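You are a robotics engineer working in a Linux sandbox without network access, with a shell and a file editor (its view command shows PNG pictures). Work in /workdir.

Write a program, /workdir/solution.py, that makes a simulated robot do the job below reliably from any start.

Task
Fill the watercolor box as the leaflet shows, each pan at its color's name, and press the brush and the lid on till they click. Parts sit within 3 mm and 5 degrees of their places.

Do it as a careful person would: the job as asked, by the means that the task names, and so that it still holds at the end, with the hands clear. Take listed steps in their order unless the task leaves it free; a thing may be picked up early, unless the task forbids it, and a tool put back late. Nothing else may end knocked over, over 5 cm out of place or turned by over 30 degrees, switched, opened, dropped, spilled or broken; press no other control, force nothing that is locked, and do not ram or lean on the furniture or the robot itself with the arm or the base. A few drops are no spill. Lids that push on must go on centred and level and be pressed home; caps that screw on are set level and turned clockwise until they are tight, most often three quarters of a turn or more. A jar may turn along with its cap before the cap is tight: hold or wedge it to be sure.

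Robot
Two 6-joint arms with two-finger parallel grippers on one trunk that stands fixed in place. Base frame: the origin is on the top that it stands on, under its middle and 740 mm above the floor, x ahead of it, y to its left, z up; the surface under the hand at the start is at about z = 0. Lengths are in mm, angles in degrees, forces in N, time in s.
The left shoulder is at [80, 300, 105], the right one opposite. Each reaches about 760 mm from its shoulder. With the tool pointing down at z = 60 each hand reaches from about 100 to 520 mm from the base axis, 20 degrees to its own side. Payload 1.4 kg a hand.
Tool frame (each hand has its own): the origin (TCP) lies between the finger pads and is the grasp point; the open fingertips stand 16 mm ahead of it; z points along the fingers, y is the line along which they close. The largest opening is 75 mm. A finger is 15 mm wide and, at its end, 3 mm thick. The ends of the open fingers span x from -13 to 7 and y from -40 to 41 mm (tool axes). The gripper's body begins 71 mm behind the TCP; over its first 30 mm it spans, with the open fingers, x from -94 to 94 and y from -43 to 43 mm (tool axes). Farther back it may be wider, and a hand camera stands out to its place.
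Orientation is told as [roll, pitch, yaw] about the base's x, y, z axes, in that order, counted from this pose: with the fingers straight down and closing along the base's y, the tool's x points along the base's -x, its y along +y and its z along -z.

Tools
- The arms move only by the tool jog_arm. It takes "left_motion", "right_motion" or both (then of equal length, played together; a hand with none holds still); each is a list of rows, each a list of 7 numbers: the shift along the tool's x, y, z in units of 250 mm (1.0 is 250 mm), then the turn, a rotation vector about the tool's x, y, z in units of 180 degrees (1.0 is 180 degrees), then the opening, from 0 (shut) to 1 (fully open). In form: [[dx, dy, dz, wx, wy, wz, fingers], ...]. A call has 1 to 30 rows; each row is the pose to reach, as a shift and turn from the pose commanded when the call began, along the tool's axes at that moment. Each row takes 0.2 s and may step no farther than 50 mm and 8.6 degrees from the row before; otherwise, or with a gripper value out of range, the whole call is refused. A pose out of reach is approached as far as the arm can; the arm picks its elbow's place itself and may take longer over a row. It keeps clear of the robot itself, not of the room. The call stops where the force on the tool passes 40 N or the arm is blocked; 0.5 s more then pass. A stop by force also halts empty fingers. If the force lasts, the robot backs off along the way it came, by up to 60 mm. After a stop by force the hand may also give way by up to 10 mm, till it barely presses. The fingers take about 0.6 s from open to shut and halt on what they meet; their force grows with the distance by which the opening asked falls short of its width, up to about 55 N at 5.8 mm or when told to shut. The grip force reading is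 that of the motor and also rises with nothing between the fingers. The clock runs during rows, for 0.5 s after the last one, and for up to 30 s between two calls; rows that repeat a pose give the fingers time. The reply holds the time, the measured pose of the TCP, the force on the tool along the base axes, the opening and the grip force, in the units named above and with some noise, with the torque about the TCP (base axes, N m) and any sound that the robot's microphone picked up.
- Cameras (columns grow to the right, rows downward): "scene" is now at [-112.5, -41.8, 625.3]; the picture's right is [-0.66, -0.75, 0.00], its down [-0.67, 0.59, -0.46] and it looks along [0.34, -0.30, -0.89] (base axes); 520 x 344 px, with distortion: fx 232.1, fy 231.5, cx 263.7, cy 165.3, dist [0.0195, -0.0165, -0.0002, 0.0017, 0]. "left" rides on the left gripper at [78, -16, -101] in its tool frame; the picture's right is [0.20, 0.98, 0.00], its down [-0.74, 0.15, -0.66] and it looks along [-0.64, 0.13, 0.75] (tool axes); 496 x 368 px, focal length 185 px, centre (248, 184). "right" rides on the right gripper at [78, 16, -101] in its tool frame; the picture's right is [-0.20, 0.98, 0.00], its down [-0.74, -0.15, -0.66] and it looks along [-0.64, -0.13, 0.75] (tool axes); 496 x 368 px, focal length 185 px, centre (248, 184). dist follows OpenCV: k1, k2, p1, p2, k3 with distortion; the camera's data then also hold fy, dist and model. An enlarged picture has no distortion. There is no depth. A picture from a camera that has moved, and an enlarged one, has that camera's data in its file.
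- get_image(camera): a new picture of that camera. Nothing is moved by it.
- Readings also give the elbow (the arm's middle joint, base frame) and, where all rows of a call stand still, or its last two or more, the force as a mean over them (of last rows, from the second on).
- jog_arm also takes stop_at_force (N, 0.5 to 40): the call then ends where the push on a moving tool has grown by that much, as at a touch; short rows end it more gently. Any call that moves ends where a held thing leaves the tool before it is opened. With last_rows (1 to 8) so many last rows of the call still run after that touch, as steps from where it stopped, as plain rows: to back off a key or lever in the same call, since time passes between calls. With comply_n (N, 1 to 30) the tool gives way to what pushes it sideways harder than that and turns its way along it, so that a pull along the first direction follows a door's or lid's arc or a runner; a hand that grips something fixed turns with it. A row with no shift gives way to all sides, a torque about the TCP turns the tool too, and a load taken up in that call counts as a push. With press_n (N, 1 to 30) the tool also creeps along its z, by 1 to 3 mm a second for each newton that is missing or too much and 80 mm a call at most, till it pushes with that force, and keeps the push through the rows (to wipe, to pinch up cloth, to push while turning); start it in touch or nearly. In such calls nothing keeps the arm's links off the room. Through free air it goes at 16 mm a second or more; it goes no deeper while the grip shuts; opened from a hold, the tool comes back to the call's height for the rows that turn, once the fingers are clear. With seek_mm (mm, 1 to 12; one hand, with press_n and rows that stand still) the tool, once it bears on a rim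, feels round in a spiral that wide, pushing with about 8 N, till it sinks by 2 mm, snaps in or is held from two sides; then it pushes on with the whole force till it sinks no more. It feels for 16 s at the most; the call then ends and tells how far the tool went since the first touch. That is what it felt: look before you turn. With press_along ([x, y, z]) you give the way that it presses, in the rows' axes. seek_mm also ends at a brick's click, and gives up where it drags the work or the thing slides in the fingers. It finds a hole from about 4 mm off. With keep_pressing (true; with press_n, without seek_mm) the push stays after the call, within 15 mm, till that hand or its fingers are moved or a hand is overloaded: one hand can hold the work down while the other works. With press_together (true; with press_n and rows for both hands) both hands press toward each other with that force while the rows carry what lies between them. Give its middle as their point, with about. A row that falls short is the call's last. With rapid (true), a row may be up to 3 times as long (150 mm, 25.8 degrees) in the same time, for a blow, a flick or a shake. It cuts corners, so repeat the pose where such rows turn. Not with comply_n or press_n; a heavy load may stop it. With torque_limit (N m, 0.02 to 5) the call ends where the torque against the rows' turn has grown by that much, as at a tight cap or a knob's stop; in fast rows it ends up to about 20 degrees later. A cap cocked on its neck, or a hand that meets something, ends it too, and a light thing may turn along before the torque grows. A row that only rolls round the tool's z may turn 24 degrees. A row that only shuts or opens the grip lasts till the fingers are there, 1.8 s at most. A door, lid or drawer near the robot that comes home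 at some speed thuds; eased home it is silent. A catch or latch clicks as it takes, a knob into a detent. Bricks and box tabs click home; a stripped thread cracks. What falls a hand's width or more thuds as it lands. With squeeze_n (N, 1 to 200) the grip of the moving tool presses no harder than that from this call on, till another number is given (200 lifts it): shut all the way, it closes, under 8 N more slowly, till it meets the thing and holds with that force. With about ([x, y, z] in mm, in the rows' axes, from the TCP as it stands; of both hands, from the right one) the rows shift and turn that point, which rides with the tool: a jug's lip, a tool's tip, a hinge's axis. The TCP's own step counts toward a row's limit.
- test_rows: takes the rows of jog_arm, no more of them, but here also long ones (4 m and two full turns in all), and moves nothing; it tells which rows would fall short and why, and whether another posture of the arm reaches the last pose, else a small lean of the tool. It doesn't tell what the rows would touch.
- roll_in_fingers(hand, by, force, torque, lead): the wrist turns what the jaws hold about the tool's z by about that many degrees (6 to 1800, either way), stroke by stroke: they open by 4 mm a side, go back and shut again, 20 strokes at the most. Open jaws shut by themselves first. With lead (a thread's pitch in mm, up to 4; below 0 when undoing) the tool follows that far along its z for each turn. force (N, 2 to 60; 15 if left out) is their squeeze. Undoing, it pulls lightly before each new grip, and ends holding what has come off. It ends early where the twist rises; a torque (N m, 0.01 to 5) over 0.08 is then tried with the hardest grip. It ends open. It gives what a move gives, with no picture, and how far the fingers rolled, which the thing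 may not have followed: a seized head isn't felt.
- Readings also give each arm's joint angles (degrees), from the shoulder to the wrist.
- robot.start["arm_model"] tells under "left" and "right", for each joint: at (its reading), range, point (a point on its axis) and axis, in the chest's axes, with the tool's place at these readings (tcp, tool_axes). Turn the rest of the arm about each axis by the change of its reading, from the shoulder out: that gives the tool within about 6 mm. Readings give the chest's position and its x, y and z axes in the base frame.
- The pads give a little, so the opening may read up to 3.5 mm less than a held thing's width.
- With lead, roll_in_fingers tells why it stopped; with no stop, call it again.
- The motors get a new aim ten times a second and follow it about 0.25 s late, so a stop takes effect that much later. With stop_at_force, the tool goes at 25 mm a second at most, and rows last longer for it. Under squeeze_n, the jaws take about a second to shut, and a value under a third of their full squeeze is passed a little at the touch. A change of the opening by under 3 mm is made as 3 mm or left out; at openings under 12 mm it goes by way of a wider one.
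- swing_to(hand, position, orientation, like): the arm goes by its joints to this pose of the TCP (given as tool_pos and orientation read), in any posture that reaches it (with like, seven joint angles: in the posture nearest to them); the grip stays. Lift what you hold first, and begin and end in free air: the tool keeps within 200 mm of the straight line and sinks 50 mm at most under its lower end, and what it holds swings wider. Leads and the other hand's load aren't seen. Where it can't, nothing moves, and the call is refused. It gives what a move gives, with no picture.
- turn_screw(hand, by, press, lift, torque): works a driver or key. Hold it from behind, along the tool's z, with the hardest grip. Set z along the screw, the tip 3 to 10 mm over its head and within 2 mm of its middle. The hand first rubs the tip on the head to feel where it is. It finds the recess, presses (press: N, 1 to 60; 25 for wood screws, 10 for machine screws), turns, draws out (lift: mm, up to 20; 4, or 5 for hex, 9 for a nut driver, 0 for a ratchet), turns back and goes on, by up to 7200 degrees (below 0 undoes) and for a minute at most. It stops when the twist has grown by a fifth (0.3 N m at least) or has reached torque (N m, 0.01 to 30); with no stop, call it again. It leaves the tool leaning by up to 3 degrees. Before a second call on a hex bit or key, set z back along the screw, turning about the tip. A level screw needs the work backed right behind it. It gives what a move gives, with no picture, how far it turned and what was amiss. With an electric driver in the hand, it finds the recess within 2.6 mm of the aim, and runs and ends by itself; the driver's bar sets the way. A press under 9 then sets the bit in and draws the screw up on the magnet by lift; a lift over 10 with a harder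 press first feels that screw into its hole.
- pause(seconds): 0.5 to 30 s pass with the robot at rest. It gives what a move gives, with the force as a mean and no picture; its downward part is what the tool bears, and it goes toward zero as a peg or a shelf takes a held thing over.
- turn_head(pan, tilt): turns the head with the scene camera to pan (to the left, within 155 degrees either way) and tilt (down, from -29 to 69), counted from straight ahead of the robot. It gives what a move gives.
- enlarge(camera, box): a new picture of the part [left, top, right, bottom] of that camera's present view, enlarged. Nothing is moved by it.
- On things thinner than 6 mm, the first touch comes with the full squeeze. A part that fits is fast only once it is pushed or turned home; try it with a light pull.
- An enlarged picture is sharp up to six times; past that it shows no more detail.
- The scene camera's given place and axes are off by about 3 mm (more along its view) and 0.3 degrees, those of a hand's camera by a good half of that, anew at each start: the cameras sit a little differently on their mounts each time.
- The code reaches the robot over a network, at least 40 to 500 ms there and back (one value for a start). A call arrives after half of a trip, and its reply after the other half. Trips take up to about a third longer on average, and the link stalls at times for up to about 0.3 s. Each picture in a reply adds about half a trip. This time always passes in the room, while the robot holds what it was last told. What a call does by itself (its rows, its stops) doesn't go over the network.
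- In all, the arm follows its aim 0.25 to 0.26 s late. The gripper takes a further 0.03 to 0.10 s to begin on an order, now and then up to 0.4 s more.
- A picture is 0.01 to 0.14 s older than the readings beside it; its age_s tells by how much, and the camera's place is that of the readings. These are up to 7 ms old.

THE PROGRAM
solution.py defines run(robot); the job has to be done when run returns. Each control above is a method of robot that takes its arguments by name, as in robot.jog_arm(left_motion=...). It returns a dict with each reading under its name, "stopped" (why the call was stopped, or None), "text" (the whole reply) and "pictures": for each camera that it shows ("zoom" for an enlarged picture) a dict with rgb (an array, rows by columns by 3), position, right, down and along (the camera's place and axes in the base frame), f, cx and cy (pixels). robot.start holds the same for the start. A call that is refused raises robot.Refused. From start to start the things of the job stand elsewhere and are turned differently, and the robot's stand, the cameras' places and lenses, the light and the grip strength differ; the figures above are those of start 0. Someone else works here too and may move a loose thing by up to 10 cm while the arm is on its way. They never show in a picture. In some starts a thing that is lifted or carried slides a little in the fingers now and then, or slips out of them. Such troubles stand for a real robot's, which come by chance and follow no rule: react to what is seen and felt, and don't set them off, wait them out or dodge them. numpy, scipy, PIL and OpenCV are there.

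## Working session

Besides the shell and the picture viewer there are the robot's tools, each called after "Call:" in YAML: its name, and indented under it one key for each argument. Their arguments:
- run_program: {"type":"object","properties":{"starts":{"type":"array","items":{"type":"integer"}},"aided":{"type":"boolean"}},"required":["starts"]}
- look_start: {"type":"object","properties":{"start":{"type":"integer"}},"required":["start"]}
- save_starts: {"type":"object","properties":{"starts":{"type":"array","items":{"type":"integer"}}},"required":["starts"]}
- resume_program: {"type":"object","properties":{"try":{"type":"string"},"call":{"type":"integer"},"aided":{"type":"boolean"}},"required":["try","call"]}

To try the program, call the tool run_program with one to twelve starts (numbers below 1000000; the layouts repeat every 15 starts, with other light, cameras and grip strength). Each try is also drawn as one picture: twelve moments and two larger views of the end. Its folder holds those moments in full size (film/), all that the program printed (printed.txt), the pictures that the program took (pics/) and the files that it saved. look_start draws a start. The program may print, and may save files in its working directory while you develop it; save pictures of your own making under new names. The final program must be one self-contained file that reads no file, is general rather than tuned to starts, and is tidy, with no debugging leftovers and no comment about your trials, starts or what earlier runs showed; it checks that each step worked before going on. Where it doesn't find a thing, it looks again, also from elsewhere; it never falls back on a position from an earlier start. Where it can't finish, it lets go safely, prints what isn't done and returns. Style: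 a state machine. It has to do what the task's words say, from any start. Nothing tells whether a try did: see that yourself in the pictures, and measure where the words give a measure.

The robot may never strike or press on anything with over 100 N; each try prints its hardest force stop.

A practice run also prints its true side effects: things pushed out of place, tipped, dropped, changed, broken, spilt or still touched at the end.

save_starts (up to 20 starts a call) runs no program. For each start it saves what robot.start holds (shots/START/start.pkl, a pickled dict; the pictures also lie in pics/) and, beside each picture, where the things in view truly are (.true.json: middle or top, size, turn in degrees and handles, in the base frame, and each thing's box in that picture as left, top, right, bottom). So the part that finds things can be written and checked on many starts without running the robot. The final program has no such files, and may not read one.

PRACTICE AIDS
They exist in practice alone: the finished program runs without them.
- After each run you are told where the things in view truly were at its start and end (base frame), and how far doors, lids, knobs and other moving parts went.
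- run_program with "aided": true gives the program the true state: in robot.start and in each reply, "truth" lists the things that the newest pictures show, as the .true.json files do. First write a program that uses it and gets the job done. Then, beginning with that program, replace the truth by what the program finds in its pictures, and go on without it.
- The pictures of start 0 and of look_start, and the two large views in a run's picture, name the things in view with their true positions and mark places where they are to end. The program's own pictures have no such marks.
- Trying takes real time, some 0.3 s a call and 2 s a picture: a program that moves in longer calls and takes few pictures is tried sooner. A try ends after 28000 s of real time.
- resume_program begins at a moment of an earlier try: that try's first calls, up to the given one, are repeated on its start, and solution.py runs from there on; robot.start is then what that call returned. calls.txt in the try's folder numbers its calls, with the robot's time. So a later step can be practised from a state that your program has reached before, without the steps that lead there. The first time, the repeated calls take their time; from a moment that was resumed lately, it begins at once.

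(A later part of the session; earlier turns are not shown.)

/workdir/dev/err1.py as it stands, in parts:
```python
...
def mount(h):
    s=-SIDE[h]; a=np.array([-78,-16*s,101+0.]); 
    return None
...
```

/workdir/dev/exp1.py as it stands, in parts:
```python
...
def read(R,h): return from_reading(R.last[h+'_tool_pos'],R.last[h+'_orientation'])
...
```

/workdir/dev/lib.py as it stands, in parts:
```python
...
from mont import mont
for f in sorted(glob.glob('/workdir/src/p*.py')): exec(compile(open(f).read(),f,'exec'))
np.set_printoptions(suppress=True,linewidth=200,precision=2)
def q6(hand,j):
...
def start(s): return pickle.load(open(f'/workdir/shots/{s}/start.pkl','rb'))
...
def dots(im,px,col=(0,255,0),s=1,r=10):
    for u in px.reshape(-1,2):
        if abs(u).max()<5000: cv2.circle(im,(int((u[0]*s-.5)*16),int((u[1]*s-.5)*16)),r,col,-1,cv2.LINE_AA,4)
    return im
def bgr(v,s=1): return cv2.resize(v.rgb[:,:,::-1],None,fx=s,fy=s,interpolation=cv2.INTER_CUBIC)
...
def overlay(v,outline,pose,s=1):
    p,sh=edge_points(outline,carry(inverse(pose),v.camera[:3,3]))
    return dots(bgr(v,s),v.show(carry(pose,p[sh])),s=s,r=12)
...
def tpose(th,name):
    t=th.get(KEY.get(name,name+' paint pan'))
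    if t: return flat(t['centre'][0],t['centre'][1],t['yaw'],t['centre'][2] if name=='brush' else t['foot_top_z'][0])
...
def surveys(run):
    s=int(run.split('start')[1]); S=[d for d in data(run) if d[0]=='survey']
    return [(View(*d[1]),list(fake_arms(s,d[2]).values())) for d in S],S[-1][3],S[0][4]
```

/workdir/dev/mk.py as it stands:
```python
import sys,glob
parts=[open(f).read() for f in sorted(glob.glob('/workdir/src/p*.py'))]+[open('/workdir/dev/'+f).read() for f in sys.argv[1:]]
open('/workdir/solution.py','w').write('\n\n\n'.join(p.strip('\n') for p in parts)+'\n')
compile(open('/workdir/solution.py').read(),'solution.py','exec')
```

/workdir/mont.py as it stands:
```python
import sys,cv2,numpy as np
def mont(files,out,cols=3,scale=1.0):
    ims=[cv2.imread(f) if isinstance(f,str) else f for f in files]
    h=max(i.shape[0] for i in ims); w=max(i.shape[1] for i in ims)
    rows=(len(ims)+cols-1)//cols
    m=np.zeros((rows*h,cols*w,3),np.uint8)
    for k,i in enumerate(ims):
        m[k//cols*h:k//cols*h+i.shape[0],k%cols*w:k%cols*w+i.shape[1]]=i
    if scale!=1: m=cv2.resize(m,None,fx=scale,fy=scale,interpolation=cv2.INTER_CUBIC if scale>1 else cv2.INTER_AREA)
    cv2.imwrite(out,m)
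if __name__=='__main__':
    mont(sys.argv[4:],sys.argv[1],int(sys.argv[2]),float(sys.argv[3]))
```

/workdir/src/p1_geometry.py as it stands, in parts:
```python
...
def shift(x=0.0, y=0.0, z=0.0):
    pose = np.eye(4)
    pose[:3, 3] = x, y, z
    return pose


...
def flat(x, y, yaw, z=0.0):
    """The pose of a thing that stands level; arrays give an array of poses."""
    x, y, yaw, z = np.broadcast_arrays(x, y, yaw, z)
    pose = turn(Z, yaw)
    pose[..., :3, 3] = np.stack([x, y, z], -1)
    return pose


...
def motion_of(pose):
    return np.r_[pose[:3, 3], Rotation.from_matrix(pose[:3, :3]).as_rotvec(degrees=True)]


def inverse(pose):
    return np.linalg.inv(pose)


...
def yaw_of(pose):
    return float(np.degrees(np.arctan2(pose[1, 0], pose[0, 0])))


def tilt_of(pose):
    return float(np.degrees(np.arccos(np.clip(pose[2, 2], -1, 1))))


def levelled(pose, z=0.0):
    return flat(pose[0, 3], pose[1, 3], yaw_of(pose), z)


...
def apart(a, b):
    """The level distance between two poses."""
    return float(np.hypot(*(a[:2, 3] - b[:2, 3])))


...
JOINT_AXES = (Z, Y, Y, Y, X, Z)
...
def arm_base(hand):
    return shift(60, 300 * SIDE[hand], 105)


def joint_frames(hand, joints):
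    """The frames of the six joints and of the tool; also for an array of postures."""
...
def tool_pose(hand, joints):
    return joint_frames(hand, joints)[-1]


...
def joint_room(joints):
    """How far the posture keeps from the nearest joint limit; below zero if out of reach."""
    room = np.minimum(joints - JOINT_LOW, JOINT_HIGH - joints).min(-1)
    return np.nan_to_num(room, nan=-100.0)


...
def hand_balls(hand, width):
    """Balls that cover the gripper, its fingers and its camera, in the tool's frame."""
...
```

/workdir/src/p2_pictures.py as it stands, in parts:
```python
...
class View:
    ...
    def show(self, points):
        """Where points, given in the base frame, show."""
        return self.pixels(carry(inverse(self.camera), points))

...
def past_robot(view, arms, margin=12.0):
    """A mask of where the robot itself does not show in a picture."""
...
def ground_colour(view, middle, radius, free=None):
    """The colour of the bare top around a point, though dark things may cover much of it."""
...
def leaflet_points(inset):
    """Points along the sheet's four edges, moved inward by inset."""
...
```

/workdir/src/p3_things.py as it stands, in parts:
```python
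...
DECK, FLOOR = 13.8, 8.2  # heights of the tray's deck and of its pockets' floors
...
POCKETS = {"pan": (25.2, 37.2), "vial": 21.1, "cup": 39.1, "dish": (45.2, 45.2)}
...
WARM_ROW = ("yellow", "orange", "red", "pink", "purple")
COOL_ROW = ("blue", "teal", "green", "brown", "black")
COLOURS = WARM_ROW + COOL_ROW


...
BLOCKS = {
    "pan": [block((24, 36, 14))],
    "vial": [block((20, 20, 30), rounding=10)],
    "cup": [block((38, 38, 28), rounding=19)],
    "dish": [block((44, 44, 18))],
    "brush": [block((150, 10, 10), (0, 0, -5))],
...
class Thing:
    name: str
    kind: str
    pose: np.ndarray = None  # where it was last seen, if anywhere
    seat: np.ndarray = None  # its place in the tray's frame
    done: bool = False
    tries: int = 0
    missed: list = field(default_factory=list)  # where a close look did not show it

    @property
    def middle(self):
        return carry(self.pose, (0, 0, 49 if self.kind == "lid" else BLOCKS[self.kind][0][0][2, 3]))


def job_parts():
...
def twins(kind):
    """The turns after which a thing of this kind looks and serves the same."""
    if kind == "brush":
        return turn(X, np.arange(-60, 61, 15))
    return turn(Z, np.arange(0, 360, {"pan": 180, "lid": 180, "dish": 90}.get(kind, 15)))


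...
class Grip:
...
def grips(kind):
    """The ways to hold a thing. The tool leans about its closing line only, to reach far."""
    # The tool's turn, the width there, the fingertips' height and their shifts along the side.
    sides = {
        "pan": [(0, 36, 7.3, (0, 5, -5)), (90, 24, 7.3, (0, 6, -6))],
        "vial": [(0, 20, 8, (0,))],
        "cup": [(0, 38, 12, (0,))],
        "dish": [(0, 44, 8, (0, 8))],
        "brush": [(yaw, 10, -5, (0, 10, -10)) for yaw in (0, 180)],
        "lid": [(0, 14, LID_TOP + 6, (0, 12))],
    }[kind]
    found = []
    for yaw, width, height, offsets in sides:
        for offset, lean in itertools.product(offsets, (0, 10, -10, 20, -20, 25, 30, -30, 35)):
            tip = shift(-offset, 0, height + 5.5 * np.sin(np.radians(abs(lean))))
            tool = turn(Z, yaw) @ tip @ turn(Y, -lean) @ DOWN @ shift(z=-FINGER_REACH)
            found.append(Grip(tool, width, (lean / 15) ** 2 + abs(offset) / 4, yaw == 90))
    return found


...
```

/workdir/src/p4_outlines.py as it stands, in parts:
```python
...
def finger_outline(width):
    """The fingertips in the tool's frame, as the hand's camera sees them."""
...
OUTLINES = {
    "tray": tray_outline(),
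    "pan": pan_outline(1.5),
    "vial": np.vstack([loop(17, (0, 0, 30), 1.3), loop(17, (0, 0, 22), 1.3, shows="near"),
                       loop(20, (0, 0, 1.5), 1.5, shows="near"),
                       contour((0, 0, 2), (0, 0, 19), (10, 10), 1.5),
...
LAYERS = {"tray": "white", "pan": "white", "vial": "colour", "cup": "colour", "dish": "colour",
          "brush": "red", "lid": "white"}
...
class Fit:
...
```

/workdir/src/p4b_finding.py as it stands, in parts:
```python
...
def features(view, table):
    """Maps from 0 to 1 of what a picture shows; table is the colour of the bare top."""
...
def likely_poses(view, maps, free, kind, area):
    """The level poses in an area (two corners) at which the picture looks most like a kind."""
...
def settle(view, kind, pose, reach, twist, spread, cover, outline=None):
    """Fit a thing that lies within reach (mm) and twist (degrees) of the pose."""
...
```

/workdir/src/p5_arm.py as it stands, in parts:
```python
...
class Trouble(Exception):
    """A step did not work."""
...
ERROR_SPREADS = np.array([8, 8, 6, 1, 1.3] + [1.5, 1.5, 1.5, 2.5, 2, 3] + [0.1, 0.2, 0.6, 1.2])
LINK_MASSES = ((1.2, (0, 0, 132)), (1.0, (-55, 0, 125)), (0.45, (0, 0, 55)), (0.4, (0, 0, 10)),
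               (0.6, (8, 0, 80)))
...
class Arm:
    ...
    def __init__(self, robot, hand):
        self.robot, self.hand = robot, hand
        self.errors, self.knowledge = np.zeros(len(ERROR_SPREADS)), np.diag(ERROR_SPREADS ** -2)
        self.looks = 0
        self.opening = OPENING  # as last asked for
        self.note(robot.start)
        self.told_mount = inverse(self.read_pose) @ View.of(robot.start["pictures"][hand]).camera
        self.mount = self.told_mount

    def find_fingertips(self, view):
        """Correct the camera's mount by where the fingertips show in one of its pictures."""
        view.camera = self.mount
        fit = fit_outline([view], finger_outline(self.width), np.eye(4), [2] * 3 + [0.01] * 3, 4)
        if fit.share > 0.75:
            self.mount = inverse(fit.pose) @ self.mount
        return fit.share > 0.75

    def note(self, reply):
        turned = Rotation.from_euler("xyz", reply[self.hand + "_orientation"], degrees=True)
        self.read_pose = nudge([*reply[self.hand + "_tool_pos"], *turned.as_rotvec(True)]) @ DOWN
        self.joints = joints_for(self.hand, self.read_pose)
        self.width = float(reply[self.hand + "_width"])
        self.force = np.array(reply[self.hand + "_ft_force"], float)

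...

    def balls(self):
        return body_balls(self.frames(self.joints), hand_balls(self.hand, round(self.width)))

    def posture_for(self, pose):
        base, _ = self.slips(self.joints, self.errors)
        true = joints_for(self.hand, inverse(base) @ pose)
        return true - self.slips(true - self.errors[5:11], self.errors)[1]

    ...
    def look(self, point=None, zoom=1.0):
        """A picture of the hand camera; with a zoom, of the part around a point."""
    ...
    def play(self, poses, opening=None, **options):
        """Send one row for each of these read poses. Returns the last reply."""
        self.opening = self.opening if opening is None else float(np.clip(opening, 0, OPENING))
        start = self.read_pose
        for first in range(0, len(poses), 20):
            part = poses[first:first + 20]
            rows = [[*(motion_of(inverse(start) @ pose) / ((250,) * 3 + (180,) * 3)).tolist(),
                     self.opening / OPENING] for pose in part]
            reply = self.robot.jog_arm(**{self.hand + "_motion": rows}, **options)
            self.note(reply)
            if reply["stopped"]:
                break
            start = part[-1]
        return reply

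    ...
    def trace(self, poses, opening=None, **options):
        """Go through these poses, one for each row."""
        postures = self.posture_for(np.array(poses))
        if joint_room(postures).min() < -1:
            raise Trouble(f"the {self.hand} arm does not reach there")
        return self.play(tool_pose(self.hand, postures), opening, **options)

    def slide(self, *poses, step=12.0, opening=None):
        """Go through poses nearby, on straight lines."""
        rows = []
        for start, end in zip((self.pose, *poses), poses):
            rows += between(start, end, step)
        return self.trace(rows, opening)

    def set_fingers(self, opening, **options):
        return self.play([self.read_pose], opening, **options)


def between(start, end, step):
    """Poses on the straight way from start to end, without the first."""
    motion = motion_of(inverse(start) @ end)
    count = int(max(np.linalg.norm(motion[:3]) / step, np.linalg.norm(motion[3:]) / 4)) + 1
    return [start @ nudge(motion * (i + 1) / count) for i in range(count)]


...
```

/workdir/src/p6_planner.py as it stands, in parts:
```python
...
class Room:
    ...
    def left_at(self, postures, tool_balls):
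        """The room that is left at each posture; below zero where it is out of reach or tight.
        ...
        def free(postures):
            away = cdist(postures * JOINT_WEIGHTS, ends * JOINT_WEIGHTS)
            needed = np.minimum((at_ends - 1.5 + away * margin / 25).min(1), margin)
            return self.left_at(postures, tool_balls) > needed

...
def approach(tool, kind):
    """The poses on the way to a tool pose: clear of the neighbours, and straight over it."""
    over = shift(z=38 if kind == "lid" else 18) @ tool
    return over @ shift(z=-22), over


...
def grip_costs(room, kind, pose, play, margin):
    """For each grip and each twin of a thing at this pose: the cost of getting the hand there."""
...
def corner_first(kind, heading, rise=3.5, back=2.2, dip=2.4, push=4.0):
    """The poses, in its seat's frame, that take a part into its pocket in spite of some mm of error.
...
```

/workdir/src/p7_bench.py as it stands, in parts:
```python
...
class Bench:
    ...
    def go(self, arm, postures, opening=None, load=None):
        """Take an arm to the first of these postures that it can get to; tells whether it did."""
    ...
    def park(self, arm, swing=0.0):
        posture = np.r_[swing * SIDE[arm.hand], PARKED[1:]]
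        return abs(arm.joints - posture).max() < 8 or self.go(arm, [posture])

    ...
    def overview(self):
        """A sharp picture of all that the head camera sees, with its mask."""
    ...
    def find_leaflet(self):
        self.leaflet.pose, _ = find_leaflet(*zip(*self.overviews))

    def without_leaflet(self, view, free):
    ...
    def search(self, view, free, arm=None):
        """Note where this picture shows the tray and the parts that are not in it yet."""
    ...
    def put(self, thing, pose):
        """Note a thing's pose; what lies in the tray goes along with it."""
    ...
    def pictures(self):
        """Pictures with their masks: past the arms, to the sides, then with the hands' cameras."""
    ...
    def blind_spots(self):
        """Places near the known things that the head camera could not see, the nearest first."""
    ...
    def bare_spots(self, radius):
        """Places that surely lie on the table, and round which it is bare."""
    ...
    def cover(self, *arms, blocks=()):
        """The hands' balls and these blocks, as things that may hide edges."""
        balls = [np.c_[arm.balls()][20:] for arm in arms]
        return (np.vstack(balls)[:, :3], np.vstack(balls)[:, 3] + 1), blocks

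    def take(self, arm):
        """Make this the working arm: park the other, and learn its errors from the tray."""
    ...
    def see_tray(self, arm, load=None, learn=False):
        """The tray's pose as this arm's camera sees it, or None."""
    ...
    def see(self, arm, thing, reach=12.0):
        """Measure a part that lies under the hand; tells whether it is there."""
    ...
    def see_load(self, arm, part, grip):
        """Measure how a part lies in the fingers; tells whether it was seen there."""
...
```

```bash
cd /workdir; python3 - <<'E'
def sub(f,a,b):
    s=open(f).read(); assert a in s,(f,a); open(f,'w').write(s.replace(a,b))
f='src/p5_arm.py'
sub(f,'''        self.looks = 0
''','''        self.looks = self.lessons = 0  # looks learned from, and visits to the tray for them
        self.held = None  # the pose in the tool's frame of what the fingers hold
        self.clicked = False  # whether a click was heard during the last move
''')
sub(f,'''    def find_fingertips(self, view):
        """Correct the camera's mount by where the fingertips show in one of its pictures."""
        view.camera = self.mount
        fit = fit_outline([view], finger_outline(self.width), np.eye(4), [2] * 3 + [0.01] * 3, 4)
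        if fit.share > 0.75:
            self.mount = inverse(fit.pose) @ self.mount
        return fit.share > 0.75
''','''    def find_fingertips(self):
        """Correct the camera's mount by where the fingertips show, unless that is done."""
        if self.mount is self.told_mount:
            view = self.look(carry(self.pose, (0, 0, 8)), 2.5)
            view.camera = self.mount
            fit = fit_outline([view], finger_outline(self.width), np.eye(4), [2] * 3 + [0.01] * 3, 4)
            if fit.share > 0.75:
                self.mount = inverse(fit.pose) @ self.mount
''')
sub(f,'''    def balls(self):''','''    @property
    def load_pose(self):
        return self.pose @ self.held

    def balls(self):''')
sub(f,'''        start = self.read_pose
''','''        start, self.clicked = self.read_pose, False
''')
sub(f,'''            self.note(reply)
            if reply''','''            self.note(reply)
            self.clicked |= any(line.startswith("heard") and ("snap" in line or "click" in line)
                                for line in reply["text"].splitlines())
            if reply''')
sub(f,'''    def set_fingers(''','''    def bear(self, poses, forces, point):
        """Go through poses while a point of the tool pushes with these forces.

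        The joints are soft: each is asked to go as much farther as it gives under the force.
        """
        postures = self.posture_for(np.array(poses))
        if joint_room(postures).min() < -1:
            raise Trouble(f"the {self.hand} arm does not reach there")
        frames = joint_frames(self.hand, postures)
        spots = carry(frames[-1], [point])[:, 0]
        torques = [(frame[:, :3, axis] * np.cross(spots - frame[:, :3, 3], forces)).sum(1) / 1000
                   for frame, axis in zip(frames, JOINT_AXES)]
        return self.play(tool_pose(self.hand, postures + np.degrees(np.transpose(torques) / STIFFNESS)))

    def set_fingers(''')
sub(f,'''LINK_MASSES = (''','''STIFFNESS = np.array([280.0, 280.0, 155.0, 14.0, 14.0, 11.0])  # of the joints, in N m a radian
LINK_MASSES = (''')
f='src/p3_things.py'
sub(f,'''COLOURS = WARM_ROW + COOL_ROW
''','''ROUND = ("vial", "cup")
''')
sub(f,'''        "pan": [(0, 36, 7.3, (0, 5, -5)), (90, 24, 7.3, (0, 6, -6))],
        "vial": [(0, 20, 8, (0,))],
        "cup": [(0, 38, 12, (0,))],
        "dish": [(0, 44, 8, (0, 8))],
        "brush": [(yaw, 10, -5, (0, 10, -10)) for yaw in (0, 180)],''','''        "pan": [(0, 36, 7.3, (0, 5, -5)), (90, 24, 7.3, (0, 6, -6))],
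        "vial": [(0, 20, 8, (0,))],
        "cup": [(0, 38, 12, (0,))],
        "dish": [(0, 44, 8, (0, 8)), (0, 44, 10.5, (8, -8))],
        "brush": [(yaw, 10, height, (0, 10, -10)) for yaw in (0, 180) for height in (-5, -3)],''')
sub(f,"(0, 10, -10, 20, -20, 25, 30, -30, 35)","(0, 10, -10, 20, -20, 25, -25, 30, -30, 35)")
sub(f,'''(lean / 15) ** 2 + abs(offset) / 4, yaw == 90))''','''cost, yaw == 90))''')
sub(f,'''            found.append(Grip(''','''            cost = (lean / 15) ** 2 + abs(offset) / 4 + height - sides[0][2]
            found.append(Grip(''')
E
cat > src/p8_job.py <<'E'
# ---------------------------------------------------------------------------------------------
# Plans
# ---------------------------------------------------------------------------------------------

@dataclass
class Plan:
    """How a part is taken, and where to: to its seat, or to a spot on the table."""
    cost: float
    arm: Arm
    grip: Grip
    twin: np.ndarray  # the turn of the part that the grip refers to
    goal_twin: np.ndarray  # the same at the goal
    spot: np.ndarray = None


def best_plan(arm, kind, taking, leaving, spot=None):
    """The plan with the least cost, from the costs of all grips at both ends."""
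    options, turns = grips(kind), twins(kind)
    costs = taking.min(1) + leaving.min(1) + [grip.cost for grip in options]
    i = costs.argmin()
    return Plan(costs[i], arm, options[i], turns[taking[i].argmin()], turns[leaving[i].argmin()], spot)


def resting_places(bench, part, arms):
    """Poses on the bare table for a part, first those that these arms reach with most ease."""
    spots = bench.bare_spots(np.hypot(*BLOCKS[part.kind][0][1][:2]) + 18)
    effort = sum(abs(np.hypot(*(spots - arm_base(arm.hand)[:3, 3])[:, :2].T) - 300) for arm in arms)
    chosen = []
    for spot in spots[np.argsort(effort)]:
        if len(chosen) < 6 and all(np.linalg.norm(spot - other) > 50 for other in chosen):
            chosen.append(spot)
    return [flat(*spot[:2], yaw, 5.0 * (part.kind == "brush")) for spot in chosen
            for yaw in ((0,) if part.kind in ROUND else (0, 60, 120))]


def plan_for(bench, part, working):
    """A plan that seats the part; else one that sets it down where another grip can; or None."""
    kind, rooms = part.kind, {arm: bench.room(arm, part) for arm in bench.arms}
    taking = {arm: grip_costs(room, kind, part.pose, 12, 1) + 3 * (arm is not working)
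              for arm, room in rooms.items()}
    seating = {arm: grip_costs(room, kind, bench.tray.pose @ part.seat, 4, 0.3)
               for arm, room in rooms.items()}
    plans = [best_plan(arm, kind, taking[arm], seating[arm]) for arm in bench.arms]
    if min(plan.cost for plan in plans) > 14:
        pairs = [(taking[first].min() + seating[second].min() + 3 * (first is not second), first, second)
                 for first, second in itertools.product(bench.arms, repeat=2)]
        least, first, second = min(pairs, key=lambda pair: pair[0])
        for spot in resting_places(bench, part, (first, second)) if least < np.inf else ():
            there = {arm: grip_costs(rooms[arm], kind, spot, 12, 3) for arm in {first, second}}
            plans.append(best_plan(first, kind, taking[first], there[first], spot))
            onward = best_plan(second, kind, there[second], seating[second]).cost
            plans[-1].cost += 4 + onward * (1 if onward < 12 else np.inf)
    plan = min(plans, key=lambda plan: plan.cost)
    return plan if plan.cost < np.inf else None


# ---------------------------------------------------------------------------------------------
# The job
# ---------------------------------------------------------------------------------------------

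class Job:
    """The state machine. Each state is a method that returns the next one."""

    TRIES = 6  # troubles with one part before it is given up

    def __init__(self, robot):
        self.bench = Bench(robot)
        self.part = self.plan = self.arm = None
        self.frame = None  # the tray's pose as the working arm's camera last saw it

    def run(self):
        state = self.survey
        while state is not None:
            try:
                state = state()
            except (Trouble, self.bench.robot.Refused) as trouble:
                print(f"{self.part.name if self.part else 'survey'}: {trouble}")
                state = self.recover

    # States

    def survey(self):
        bench = self.bench
        picture = bench.overview()
        bench.find_leaflet()
        bench.search(*picture)
        for arm in bench.arms:
            arm.find_fingertips()
        bench.find(bench.tray, *bench.parts)
        bench.find_leaflet()
        return self.choose if bench.tray.pose is not None else self.finish

    def choose(self):
        left = [part for part in self.bench.parts if not part.done]
        self.part = next((part for part in left if part.tries < self.TRIES), None)
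        if self.part is None or self.part.kind == "lid" and len(left) > 1:
            return self.finish
        return self.find if self.part.pose is None else self.prepare

    def find(self):
        if not self.bench.find(self.part):
            self.part.missed.clear()
            raise Trouble("it is nowhere to be seen")
        return self.prepare

    def prepare(self):
        self.plan = plan_for(self.bench, self.part, self.arm)
        if self.plan is None:
            raise Trouble("no hand gets at it")
        self.arm, known = self.plan.arm, self.plan.arm.lessons > 0
        self.bench.take(self.arm)
        return self.reach if known else self.prepare

    def reach(self):
        """Bring the open hand over the part and measure where that lies."""
        bench, arm, part, plan = self.bench, self.arm, self.part, self.plan
        planned = part.pose
        hover = approach(planned @ plan.twin @ plan.grip.tool, part.kind)[0]
        if not bench.go(arm, [arm.posture_for(hover)], plan.grip.width + 14):
            raise Trouble("there is no free way to it")
        arm.find_fingertips()
        if not (bench.see(arm, part) or bench.see(arm, part, 35)):
            part.missed.append(planned)
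            part.pose, view = None, arm.look()
            bench.search(view, past_robot(view, bench.arms, 5), arm)
            raise Trouble("it is not where it was")
        off = motion_of(inverse(planned) @ part.pose)
        return self.grasp if np.hypot(*off[:2]) < 7 and abs(off[5]) < 10 else self.prepare

    def grasp(self):
        arm, part, plan = self.arm, self.part, self.plan
        tool = part.pose @ plan.twin @ plan.grip.tool
        arm.slide(approach(tool, part.kind)[1], tool, step=7)
        if np.linalg.norm((arm.pose - tool)[:3, 3]) > 1.5:
            arm.slide(tool)
        if np.linalg.norm((arm.pose - tool)[:3, 3]) > 4:
            raise Trouble("the fingers did not get down beside it")
        arm.set_fingers(0, squeeze_n=55 if part.kind in ("lid", "brush") else 40)
        arm.held = inverse(plan.grip.tool)
        self.check_hold()
        self.bench.see_load(arm, part, plan.grip)
        arm.slide(*approach(arm.pose, part.kind)[::-1])
        self.check_hold()
        return self.carry

    def carry(self):
        bench, arm, part, plan = self.bench, self.arm, self.part, self.plan
        self.frame = bench.tray.pose
        hover = approach(self.tool_at(np.eye(4)), part.kind)[0]
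        if not bench.go(arm, [arm.posture_for(hover)], load=part):
            raise Trouble("there is no free way to carry it")
        self.measure(learn=True)
        arm.slide(approach(self.tool_at(np.eye(4)), part.kind)[1])
        if plan.spot is not None:
            return self.set_down
        return {"brush": self.clip, "lid": self.close}.get(part.kind, self.insert)

    def set_down(self):
        self.arm.slide(self.tool_at(shift(z=-1.5)), step=6)
        self.let_go()
        self.bench.put(self.part, self.plan.spot)
        self.bench.see(self.arm, self.part)
        return self.choose

    def insert(self):
        """Lower a part into its pocket; if it rests on the rim, dip it in by a corner."""
        arm, part = self.arm, self.part
        way = np.array([shift(z=z) for z in np.linspace(DECK - FLOOR + 2.5, -2, 5)])
        for attempt in range(5):
            if attempt:
                arm.slide(shift(z=7) @ arm.pose)
                ways = [corner_first(part.kind, heading) for heading in (45, 135, 225, 315)]
                room, balls = self.bench.room(arm, part), hand_balls(arm.hand, round(arm.width + 1))
                ways.sort(key=lambda way: -room.left_at(
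                    arm.posture_for(self.tool_at(way[::3])), balls).min())
                way = ways[(attempt - 1) % 2]
            self.align(way[0])
            arm.trace(self.tool_at(way))
            if self.measure()[2] < 3.5:
                return self.release
        raise Trouble("it does not go into its pocket")

    def clip(self):
        """Press the brush into its clips."""
        for along, force in ((0, 22), (0, 30), (1, 28), (-1, 28)):
            self.align(shift(along, 0, 11))
            self.press(shift(along, 0, 3), force)
            clicked, height = self.arm.clicked, self.measure()[2]
            if clicked or height < 1.5:
                return self.release
            self.arm.slide(shift(z=7) @ self.arm.pose)
        raise Trouble("it does not click into its clips")

    def close(self):
        """Set the lid on the deck and press it home."""
        arm = self.arm
        for attempt in range(4):
            self.align(shift(z=22))
            self.align(shift(z=9))
            self.press(shift(z=2), 24)
            if not arm.clicked:
                arm.play([arm.read_pose] * 3, press_n=20, seek_mm=4 + attempt,
                         press_along=(-arm.pose[2, :3]).tolist())
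            if arm.clicked:
                return self.release
            arm.slide(shift(z=15) @ arm.pose)
        raise Trouble("it does not click shut")

    def release(self):
        self.let_go()
        self.part.pose = self.bench.tray.pose @ self.part.seat
        return self.check

    def check(self):
        """Look whether the part sits in its place."""
        bench, arm, part = self.bench, self.arm, self.part
        part.done = True
        frame = bench.see_tray(arm)
        part.done = False
        if frame is None:
            raise Trouble("the tray does not show")
        seat = frame @ part.seat
        view = arm.look(carry(frame @ inverse(bench.tray.pose), part.middle),
                        2 if part.kind in ("lid", "brush") else 3)
        fits = [fit_outline([view], bench.seated_outline(part), seat @ shift(z=z), (2, 2, 2, 3, 3, 2), 2.5,
                            bench.cover(arm), LAYERS[part.kind]) for z in (0, 5)]
        fit = max(fits, key=lambda found: found.share)
        off = motion_of(inverse(seat) @ fit.pose)
        if fit.share > 0.5 and abs(off[:3]).max() < 2.7 and abs(off[4 if part.kind == "brush" else 3:5]).max() < 4.5:
            part.done = True
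            return self.choose
        part.pose = levelled(fit.pose, fit.pose[2, 3]) if fit.share > 0.5 else None
        raise Trouble("it does not sit in its place")

    def recover(self):
        """Get the hand free. What it still holds is set down, so that it can be taken anew."""
        bench, arm, part = self.bench, self.arm, self.part
        if part is None:
            return self.finish
        part.tries += 1
        if part.tries > 2 * self.TRIES:
            return self.finish
        if arm is None:
            return self.choose
        if arm.held is not None and self.holding():
            arm.play(between(arm.read_pose, shift(z=20) @ arm.read_pose, 10))
            room, balls = bench.room(arm, part), hand_balls(arm.hand, round(arm.width + 8))
            for spot, twin in itertools.product(resting_places(bench, part, [arm]), twins(part.kind)):
                tool = spot @ twin @ inverse(arm.held)
                postures = arm.posture_for(np.array([tool, *approach(tool, part.kind)]))
                if joint_room(postures).min() > 4 and room.left_at(postures, balls).min() > 0:
                    self.plan.spot, self.plan.goal_twin = spot, twin
                    return self.carry
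            return self.finish
        if arm.held is not None:
            arm.held = part.pose = None
            arm.set_fingers(arm.width + 6)
        if arm.pose[2, 3] < 55:
            arm.play(between(arm.read_pose, shift(z=20) @ arm.read_pose @ shift(z=-20), 10))
        return self.choose

    def finish(self):
        """Let go of anything that is still held, get the hands clear and tell what is not done."""
        try:
            if self.arm is not None and self.arm.held is not None:
                pose = self.arm.read_pose
                self.arm.play(between(pose, shift(z=-self.arm.load_pose[2, 3]) @ pose, 5), stop_at_force=15)
                self.let_go()
            for arm in self.bench.arms:
                self.bench.park(arm)
        except (Trouble, self.bench.robot.Refused) as trouble:
            print(f"the hands could not be parked: {trouble}")
        left = [part.name for part in self.bench.parts if not part.done]
        print("Not done: " + ", ".join(left) if left else "The box is filled and closed.")

    # What the states share

    def holding(self):
        return abs(self.arm.width + 1 - self.plan.grip.width) < 4

    def check_hold(self):
        if not self.holding():
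            raise Trouble("the fingers do not hold it")

    def tool_at(self, offset):
        """The tool's pose that puts the part at this offset from its goal."""
        goal = self.frame @ self.part.seat if self.plan.spot is None else self.plan.spot
        return goal @ offset @ self.plan.goal_twin @ inverse(self.arm.held)

    def measure(self, learn=False):
        """Look at the tray and at the part in the fingers; gives the part's offset from its goal."""
        bench, arm, part = self.bench, self.arm, self.part
        self.check_hold()
        if self.plan.spot is None:
            self.frame = bench.see_tray(arm, part, learn)
            if self.frame is None:
                raise Trouble("the tray does not show")
        if not bench.see_load(arm, part, self.plan.grip) and self.plan.spot is None:
            raise Trouble("it does not show in the fingers")
        return motion_of(self.plan.goal_twin @ inverse(self.tool_at(np.eye(4)) @ arm.held)
                         @ arm.load_pose @ inverse(self.plan.goal_twin))

    def align(self, offset):
        """Bring the part to this offset from its goal, look by look."""
        for _ in range(4):
            self.arm.slide(self.tool_at(offset))
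            off = self.measure() - motion_of(offset)
            if abs(off[:2]).max() < 0.35 and abs(off[2]) < 1 and abs(off[5]) < 0.45:
                break

    def press(self, offset, force):
        """Lower the part to this offset from its goal, push it down with the force and ease off."""
        arm, tool = self.arm, self.tool_at(offset)
        poses = between(arm.pose, tool, 2.5)
        shares = np.r_[np.zeros(len(poses)), np.linspace(0, 1, 7)[1:], 1, 1, 0.6, 0.3, 0]
        arm.bear(poses + [tool] * (len(shares) - len(poses)), np.outer(shares, (0, 0, -force)), (0, 0, 10))

    def let_go(self):
        arm = self.arm
        arm.set_fingers(arm.width + (5 if self.plan.spot is None and self.part.kind != "lid" else 12))
        arm.held = None
        arm.slide(*approach(arm.pose, self.part.kind)[::-1])


def run(robot):
    Job(robot).run()
E
cat >> src/p7_bench.py <<'E'

    def seated_outline(self, part):
        """The edges of a part that still show when it is in the tray."""
        outline = OUTLINES[part.kind]
        if part.kind in POCKETS:
            return outline[outline[:, 2] > (12 if part.kind == "pan" else DECK - FLOOR)]
        return outline
E
cat > dev/log.py <<'E'
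import pickle,time,traceback,sys
np.set_printoptions(suppress=True,linewidth=200,precision=1)
KEY={'vial':'amber vial','cup':'steel water cup','dish':'square mixing dish','brush':'travel brush','lid':'clear lid','tray':'watercolor tray'}
LOG=open('log.txt','w',buffering=1); DATA=[]; ST={'t':0,'n':0,'truth':{},'view':None}
def log(*a): print('%4d %5.0f'%(ST['n'],ST['t']),*a,file=LOG)
def pack(v): return (cv2.imencode('.jpg',v.rgb,[1,95])[1],(v.focal,*v.middle),v.camera)
class Spy:
    def __init__(s,robot): s.r=robot; s.start=robot.start; s.Refused=robot.Refused; s.eat(robot.start)
    def eat(s,r):
        for t in r.get('truth') or []: ST['truth'][t['name']]=t
        ST['t']=r.get('t',ST['t'])
        if r.get('stopped'): log('   STOP',r['stopped'][:110])
        for l in r.get('text','').splitlines():
            if l.startswith('heard'): log('  ',l)
    def __getattr__(s,n):
        def f(**k):
            ST['n']+=1; r=getattr(s.r,n)(**k); s.eat(r); return r
        return f
def true(name): return ST['truth'].get(KEY.get(name,name+' paint pan'))
def tp(name):
    t=true(name)
    if t: return flat(t['centre'][0],t['centre'][1],t['yaw'],t['centre'][2] if name=='brush' else t['foot_top_z'][0])
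def tstr(name):
    t=true(name); return f"true {t['centre']} yaw {t['yaw']} tilt {t['tilt']} z {t['foot_top_z']}" if t else ''
def trel(p):
    return motion_of(inverse(tp('tray')@p.seat)@tp(p.name))[:3] if true(p.name) and true('tray') else ''
def ps(p): return 'None' if p is None else '(%.0f,%.0f,%.1f|%.0f)'%(*p[:3,3],yaw_of(p))
def wrapm(cls,name,after=None,before=None):
    old=getattr(cls,name)
    def f(s,*a,**k):
        b=before(s,*a,**k) if before else None; r=old(s,*a,**k)
        if after: after(s,r,b,*a,**k)
        return r
    setattr(cls,name,f)
_fit=fit_outline; FITS=[]
def fit_outline(*a,**k):
    f=_fit(*a,**k); FITS.append(f); return f
def best():
    f=max(FITS,key=lambda f:f.share) if FITS else None; n=len(FITS); FITS.clear(); return '%.2f/%d/%d'%(f.share,f.count,n) if f else '-'
def clear(*a,**k): FITS.clear()
for n in [n for n in STATES if hasattr(Job,n)]:
    wrapm(Job,n,before=lambda s,n=n:log(n.upper(),s.part.name if s.part else '',s.arm.hand if s.arm else ''))
def after_look(s,v,b,*a,**k): ST['view']=v; DATA.append((ST['n'],s.hand,pack(v),s.pose,s.width,s.held,{n:tp(n) for n in (ST['job'].part.name if ST['job'].part else 'lid','tray')}))
wrapm(Arm,'look',after_look)
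wrapm(Arm,'find_fingertips',lambda s,r,b:FITS and log('  tips',s.hand,best(),motion_of(s.mount@inverse(s.told_mount))[:3]),clear)
wrapm(Bench,'overview',lambda s,r,b:DATA.append((ST['n'],'scene',pack(r[0]),{a.hand:a.joints for a in s.arms},dict(ST['truth']))))
wrapm(Bench,'find_leaflet',lambda s,r,b:log('  leaflet',ps(s.leaflet.pose)))
wrapm(Bench,'search',lambda s,r,b,*a:log('  search',*[t.name[:4]+(':?' if t.pose is None else ':%.0f'%apart(t.pose,tp(t.name)) if true(t.name) else ps(t.pose))+('' if t.pose is not o else '.') for t,o in zip((s.tray,*s.parts),b) if not t.done]),lambda s,*a:[t.pose for t in (s.tray,*s.parts)])
wrapm(Bench,'see_tray',lambda s,r,b,*a,**k:log('  tray',best(),None if r is None else motion_of(inverse(s.tray.pose)@r)),clear)
wrapm(Bench,'see',lambda s,r,b,arm,t,*a:log('  see',r,best(),ps(b),ps(t.pose),tstr(t.name)),lambda s,arm,t,*a:(clear(),t.pose)[1])
wrapm(Bench,'see_load',lambda s,r,b,arm,p,g:log('  load',r,best(),motion_of(g.tool@arm.held),'w %.1f'%arm.width),clear)
wrapm(Bench,'go',lambda s,r,b,arm,*a,**k:log('  go',arm.hand,r,arm.joints.round()))
wrapm(Job,'measure',lambda s,r,b,**k:log('  offset',r,'F',s.arm.force,trel(s.part)))
_plan=plan_for
def plan_for(bench,part,w):
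    p=_plan(bench,part,w)
    if p: log('  plan',p.arm.hand,'cost %.1f'%p.cost,'w',p.grip.width,'lean %.0f'%(180-tilt_of(p.grip.tool)),'tip',carry(p.grip.tool,(0,0,16)),'spot',ps(p.spot))
    return p
_check=Job.check
def check(s):
    p=s.part
    try: return _check(s)
    finally:
        f=max(FITS,key=lambda f:f.share) if FITS else None
        log('  seated',p.done,best(),f and motion_of(inverse(s.bench.tray.pose@p.seat)@f.pose),trel(p),tstr(p.name))
Job.check=check
_print=print
def print(*a,**k):
    if 'file' not in k: log('!!',*a)
    _print(*a,**k)
def run(robot):
    t0=time.time(); job=ST['job']=Job(Spy(robot))
    try:
        if 'SETUP' in globals(): SETUP(job)
        job.run()
    except Exception: print(traceback.format_exc())
    finally:
        pickle.dump(DATA,open('data.pkl','wb')); _print('real',round(time.time()-t0),'sim',round(ST['t']))
E
sed -i "s/^_fit=fit_outline; FITS=\[\]/STATES='survey choose find prepare reach grasp carry set_down insert clip close release check recover finish'.split()\n&/" dev/log.py
sed -i 's/^np.set_printoptions/COLOURS=WARM_ROW+COOL_ROW\n&/' dev/lib.py
cd dev; python3 mk.py log.py; grep -rh "heard" ../runs/011_start*/printed.txt | head -3 | cut -c1-300
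cat > t4.py <<'E'
from lib import *
for s in (15,16,17,18,19,20,22,23,25,27,28):
  V,th,L=surveys(f'014_start{s}')
  class R: start=start(s%15)
  B=Bench(R)
  for v,arms in V:
    t0=time.time(); B.arms=arms; B.overviews.append((v,past_robot(v,arms))); B.find_leaflet(); t1=time.time(); old=[t.pose for t in (B.tray,*B.parts)]; B.search(*B.overviews[-1])
    print(s,motion_of(inverse(L)@B.leaflet.pose)[[0,1,5]].round(),*[t.name[:3]+(':?' if t.pose is None else ':%.0f'%apart(t.pose,tpose(th,t.name)) if tpose(th,t.name) is not None else ':!')+('.' if t.pose is o else '') for t,o in zip((B.tray,*B.parts),old)],'%.0f %.0f'%(t1-t0,time.time()-t1))
  print(len(B.bare_spots(40)),np.array(B.blind_spots())[:,:2].astype(int).tolist())
E
python3 t4.py
```

```text
['the right tool went since the first touch: [-4.0, 0.2, -6.0]', 'heard: snap', 'stopped in row 3 (right hand): it sank and bears again, or is held from two sides; the commanded pose is now the measured one'] [-2.7 -2.5  0.6]
['the left tool went since the first touch: [-0.4, 0.5, -1.7]', 'heard: snap', 'stopped in row 3 (left hand): it sank and bears again, or is held from two sides; the commanded pose is now the measured one'] [-0.6 -4.6  6.5]
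-4 ['heard: snap'] [ 0.6 -2.1 13.5]
15 [-0.  5.  0.] tra:?. ora:2 pin:4 yel:3 red:4 pur:2 tea:4 bro:4 blu:5 gre:3 bla:5 via:3 dis:6 cup:6 bru:10 lid:?. 1 11
15 [-0.  6.  0.] tra:5 ora:2 pin:4 yel:3 red:4 pur:2 tea:4 bro:4 blu:5 gre:3 bla:5 via:3 dis:6 cup:7 bru:6 lid:?. 3 10
117 [[140, -280], [460, -460], [80, -400], [320, -540], [440, -600], [200, -480], [580, -540], [140, 300]]
16 [ 0. -0. -0.] tra:7 ora:5 pin:3 yel:2 red:2 pur:3 tea:4 bro:4 blu:4 gre:3 bla:4 via:18 dis:3 cup:6 bru:?. lid:?. 1 10
16 [-3.  0.  0.] tra:7 ora:5 pin:3 yel:2 red:2 pur:3 tea:4 bro:4 blu:4 gre:3 bla:4 via:18 dis:3 cup:6 bru:8 lid:?. 2 8
156 [[140, 300], [460, 480], [580, 540], [80, 420], [160, -320], [480, 640], [700, 600], [280, 620]]
17 [1. 1. 0.] tra:3 ora:3 pin:3 yel:3 red:3 pur:3 tea:3 bro:3 blu:3 gre:3 bla:3 via:4 dis:4 cup:5 bru:3 lid:?. 1 8
17 [1. 1. 0.] tra:3 ora:3 pin:3 yel:3 red:3 pur:3 tea:3 bro:3 blu:3 gre:3 bla:3 via:4 dis:4 cup:3 bru:3 lid:?. 2 9
131 [[180, 340], [360, 400], [240, 460], [160, -300], [60, 400], [500, 400], [360, 540], [40, -380]]
18 [-2. -2.  0.] tra:5 ora:3 pin:2 yel:3 red:4 pur:2 tea:5 bro:2 blu:5 gre:4 bla:5 via:3 dis:5 cup:5 bru:5 lid:?. 1 9
18 [-2. -2.  0.] tra:5 ora:3 pin:2 yel:3 red:4 pur:2 tea:5 bro:2 blu:5 gre:4 bla:5 via:3 dis:6 cup:5 bru:8 lid:?. 2 9
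112 [[440, -460], [180, -320], [140, 300], [280, -520], [580, -480], [440, -600], [60, -380], [700, -40]]
19 [-1. -1.  0.] tra:9 ora:7 pin:6 yel:7 red:6 pur:7 tea:7 bro:8 blu:8 gre:7 bla:8 via:7 dis:6 cup:9 bru:12 lid:?. 1 10
19 [-1. -1.  0.] tra:9 ora:7 pin:6 yel:7 red:6 pur:7 tea:7 bro:8 blu:8 gre:7 bla:8 via:7 dis:6 cup:9 bru:12 lid:?. 2 10
134 [[160, -300], [140, 300], [600, 380], [40, -380], [360, 400], [440, -480], [220, 420], [80, 420]]
20 [-3. -1. -1.] tra:2 ora:5 pin:6 yel:5 red:7 pur:?. tea:6 bro:3 blu:6 gre:5 bla:7 via:7 dis:5 cup:8 bru:6 lid:?. 1 10
20 [-3. -1. -1.] tra:2 ora:5 pin:6 yel:5 red:7 pur:?. tea:6 bro:3 blu:6 gre:5 bla:7 via:7 dis:6 cup:9 bru:6 lid:?. 2 10
117 [[480, 60], [260, 520], [160, 380], [580, 340], [320, 640], [640, -120], [700, 40], [700, 280]]
22 [4. 1. 1.] tra:7 ora:6 pin:5 yel:4 red:4 pur:8 tea:5 bro:6 blu:3 gre:5 bla:5 via:5 dis:3 cup:4 bru:6 lid:?. 1 9
22 [4. 1. 1.] tra:7 ora:6 pin:5 yel:4 red:4 pur:8 tea:5 bro:6 blu:3 gre:5 bla:5 via:5 dis:3 cup:4 bru:6 lid:?. 2 9
157 [[160, -300], [180, 340], [100, -420], [360, 400], [240, 460], [220, -500], [60, 400], [500, 400]]
23 [-2.  9.  1.] tra:?. ora:2 pin:6 yel:5 red:6 pur:4 tea:5 bro:2 blu:7 gre:5 bla:6 via:?. dis:3 cup:8 bru:9 lid:?. 1 10
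23 [-1.  9.  1.] tra:5 ora:2 pin:6 yel:5 red:6 pur:4 tea:5 bro:2 blu:7 gre:5 bla:6 via:8 dis:3 cup:8 bru:9 lid:?. 2 9
117 [[140, -280], [280, -520], [420, -480], [380, -620], [80, -400], [520, -580], [140, 300], [700, -300]]
25 [-51.   8.  17.] tra:6 ora:3 pin:4 yel:5 red:5 pur:3 tea:6 bro:4 blu:6 gre:5 bla:6 via:6 dis:6 cup:5 bru:?. lid:?. 1 8
25 [-51.   8.  17.] tra:6 ora:3 pin:4 yel:5 red:5 pur:3 tea:6 bro:4 blu:6 gre:5 bla:6 via:11 dis:6. cup:5 bru:?. lid:?. 2 8
73 [[160, -300], [140, 300], [100, -420], [140, 440], [220, -500], [240, 540], [440, -480], [40, 540]]
27 [-2. -0. -0.] tra:7 ora:6 pin:7 yel:7 red:8 pur:7 tea:8 bro:7 blu:10 gre:8 bla:8 via:15 dis:10 cup:9 bru:9 lid:?. 1 8
27 [-4. -0. -0.] tra:7 ora:6 pin:7 yel:7 red:8 pur:7 tea:8 bro:7 blu:10 gre:8 bla:8 via:16 dis:10 cup:9 bru:9 lid:?. 2 8
128 [[180, -320], [140, 300], [500, -440], [260, -480], [440, -560], [640, -440], [160, 440], [60, -380]]
28 [-1. -0.  0.] tra:?. ora:4 pin:4 yel:5 red:4 pur:3 tea:6 bro:4 blu:5 gre:4 bla:6 via:?. dis:8 cup:4 bru:7 lid:?. 1 8
28 [-2. -6. -0.] tra:6 ora:4 pin:4 yel:5 red:4 pur:3 tea:6 bro:4 blu:5 gre:4 bla:6 via:?. dis:8 cup:4 bru:8 lid:?. 2 8
154 [[180, -340], [460, -460], [220, -480], [340, -580], [680, -120], [480, -600], [680, -260], [620, -560]]
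```

```bash
cd /workdir; cat > sub.py <<'E'
import glob
def sub(a,b,n=1):
    fs=[f for f in glob.glob('/workdir/src/p*.py') if a in open(f).read()]
    assert len(fs)==1 or (fs and n==0),(fs,a)
    for f in fs:
        s=open(f).read(); assert n==0 or s.count(a)==n,(s.count(a),a); open(f,'w').write(s.replace(a,b))
E
python3 - <<'E'
from sub import sub
sub("    count: int  # how many were in sight\n","    sight: float  # of the edges that face the camera, how many were in sight\n")
sub("return Fit(guess, 0.0, 0, np.array","return Fit(guess, 0.0, 0.0, np.array")
sub("    return Fit(pose, float(found.mean()), len(found), np.sqrt(np.diag(inverse(knowledge))))","    return Fit(pose, found.mean(), len(found) / shown.sum(), np.sqrt(np.diag(inverse(knowledge))))")
sub("fit.count > 0.3 * len(OUTLINES[kind])","fit.sight > 0.5")
sub("fit.count < 0.3 * len(OUTLINES[kind])","fit.sight < 0.3")
sub("fit.count < 150","fit.sight < 0.15")
E
sed -i "s/'%.2f\/%d\/%d'%(f.share,f.count,n)/'%.2f\/%.2f\/%d'%(f.share,f.sight,n)/" dev/log.py
cd dev; cat > t5.py <<'E'
from lib import *
ims=[]
for s,kind in ((28,'vial'),(16,'vial'),(27,'vial'),(25,'vial')):
    V,th,L=surveys(f'014_start{s}'); v,arms=V[1]
    class R: start=start(s%15)
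    B=Bench(R); B.arms=arms; B.leaflet.pose=L; free=past_robot(v,arms); maps=features(v,ground_colour(v,(300,0),240,free)); P=likely_poses(v,maps,B.without_leaflet(v,free),kind,AREA)
    F=[settle(v,kind,p,3,0,LEVEL,B.cover(*arms)) for p in P]; print(s,[(round(apart(p,tpose(th,kind))),round(f.share,2),round(f.sight,2)) for p,f in zip(P,F)])
    f=min(F,key=lambda f:apart(f.pose,tpose(th,kind))); u=v.show(f.pose[:3,3]); ims.append(cv2.getRectSubPix(overlay(v,OUTLINES[kind],f.pose,5),(300,300),tuple(float(x*5) for x in u)))
V,th,L=surveys('014_start25'); v,arms=V[1]; M=[past_robot(v,a) for v,a in V]; L2,sc=find_leaflet([x[0] for x in V],M); print(sc)
im=bgr(v); dots(im,v.show(carry(L,leaflet_points(0))),(0,255,0),r=30); dots(im,v.show(carry(L2,leaflet_points(0))),(0,0,255),r=30)
cv2.imwrite('/workdir/pics/m.png',np.vstack([np.hstack(ims),im[:600,:1200]]))
E
python3 t5.py
```

```text
28 [(15, np.float64(0.54), np.float64(1.0)), (646, np.float64(0.21), np.float64(0.9)), (502, np.float64(0.26), np.float64(1.0)), (561, np.float64(0.24), np.float64(1.0)), (609, np.float64(0.35), np.float64(0.88)), (636, np.float64(0.31), np.float64(0.92))]
16 [(19, np.float64(0.58), np.float64(1.0)), (937, np.float64(0.14), np.float64(0.9)), (586, np.float64(0.19), np.float64(1.0)), (580, np.float64(0.4), np.float64(1.0)), (275, np.float64(0.25), np.float64(1.0)), (772, np.float64(0.27), np.float64(0.88))]
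27 [(825, np.float64(0.28), np.float64(1.0)), (18, np.float64(0.78), np.float64(1.0)), (106, np.float64(0.42), np.float64(1.0)), (824, np.float64(0.24), np.float64(1.0)), (79, np.float64(0.4), np.float64(1.0)), (832, np.float64(0.19), np.float64(1.0))]
25 [(14, np.float64(0.61), np.float64(1.0)), (312, np.float64(0.21), np.float64(1.0))]
0.45634955167770386
```

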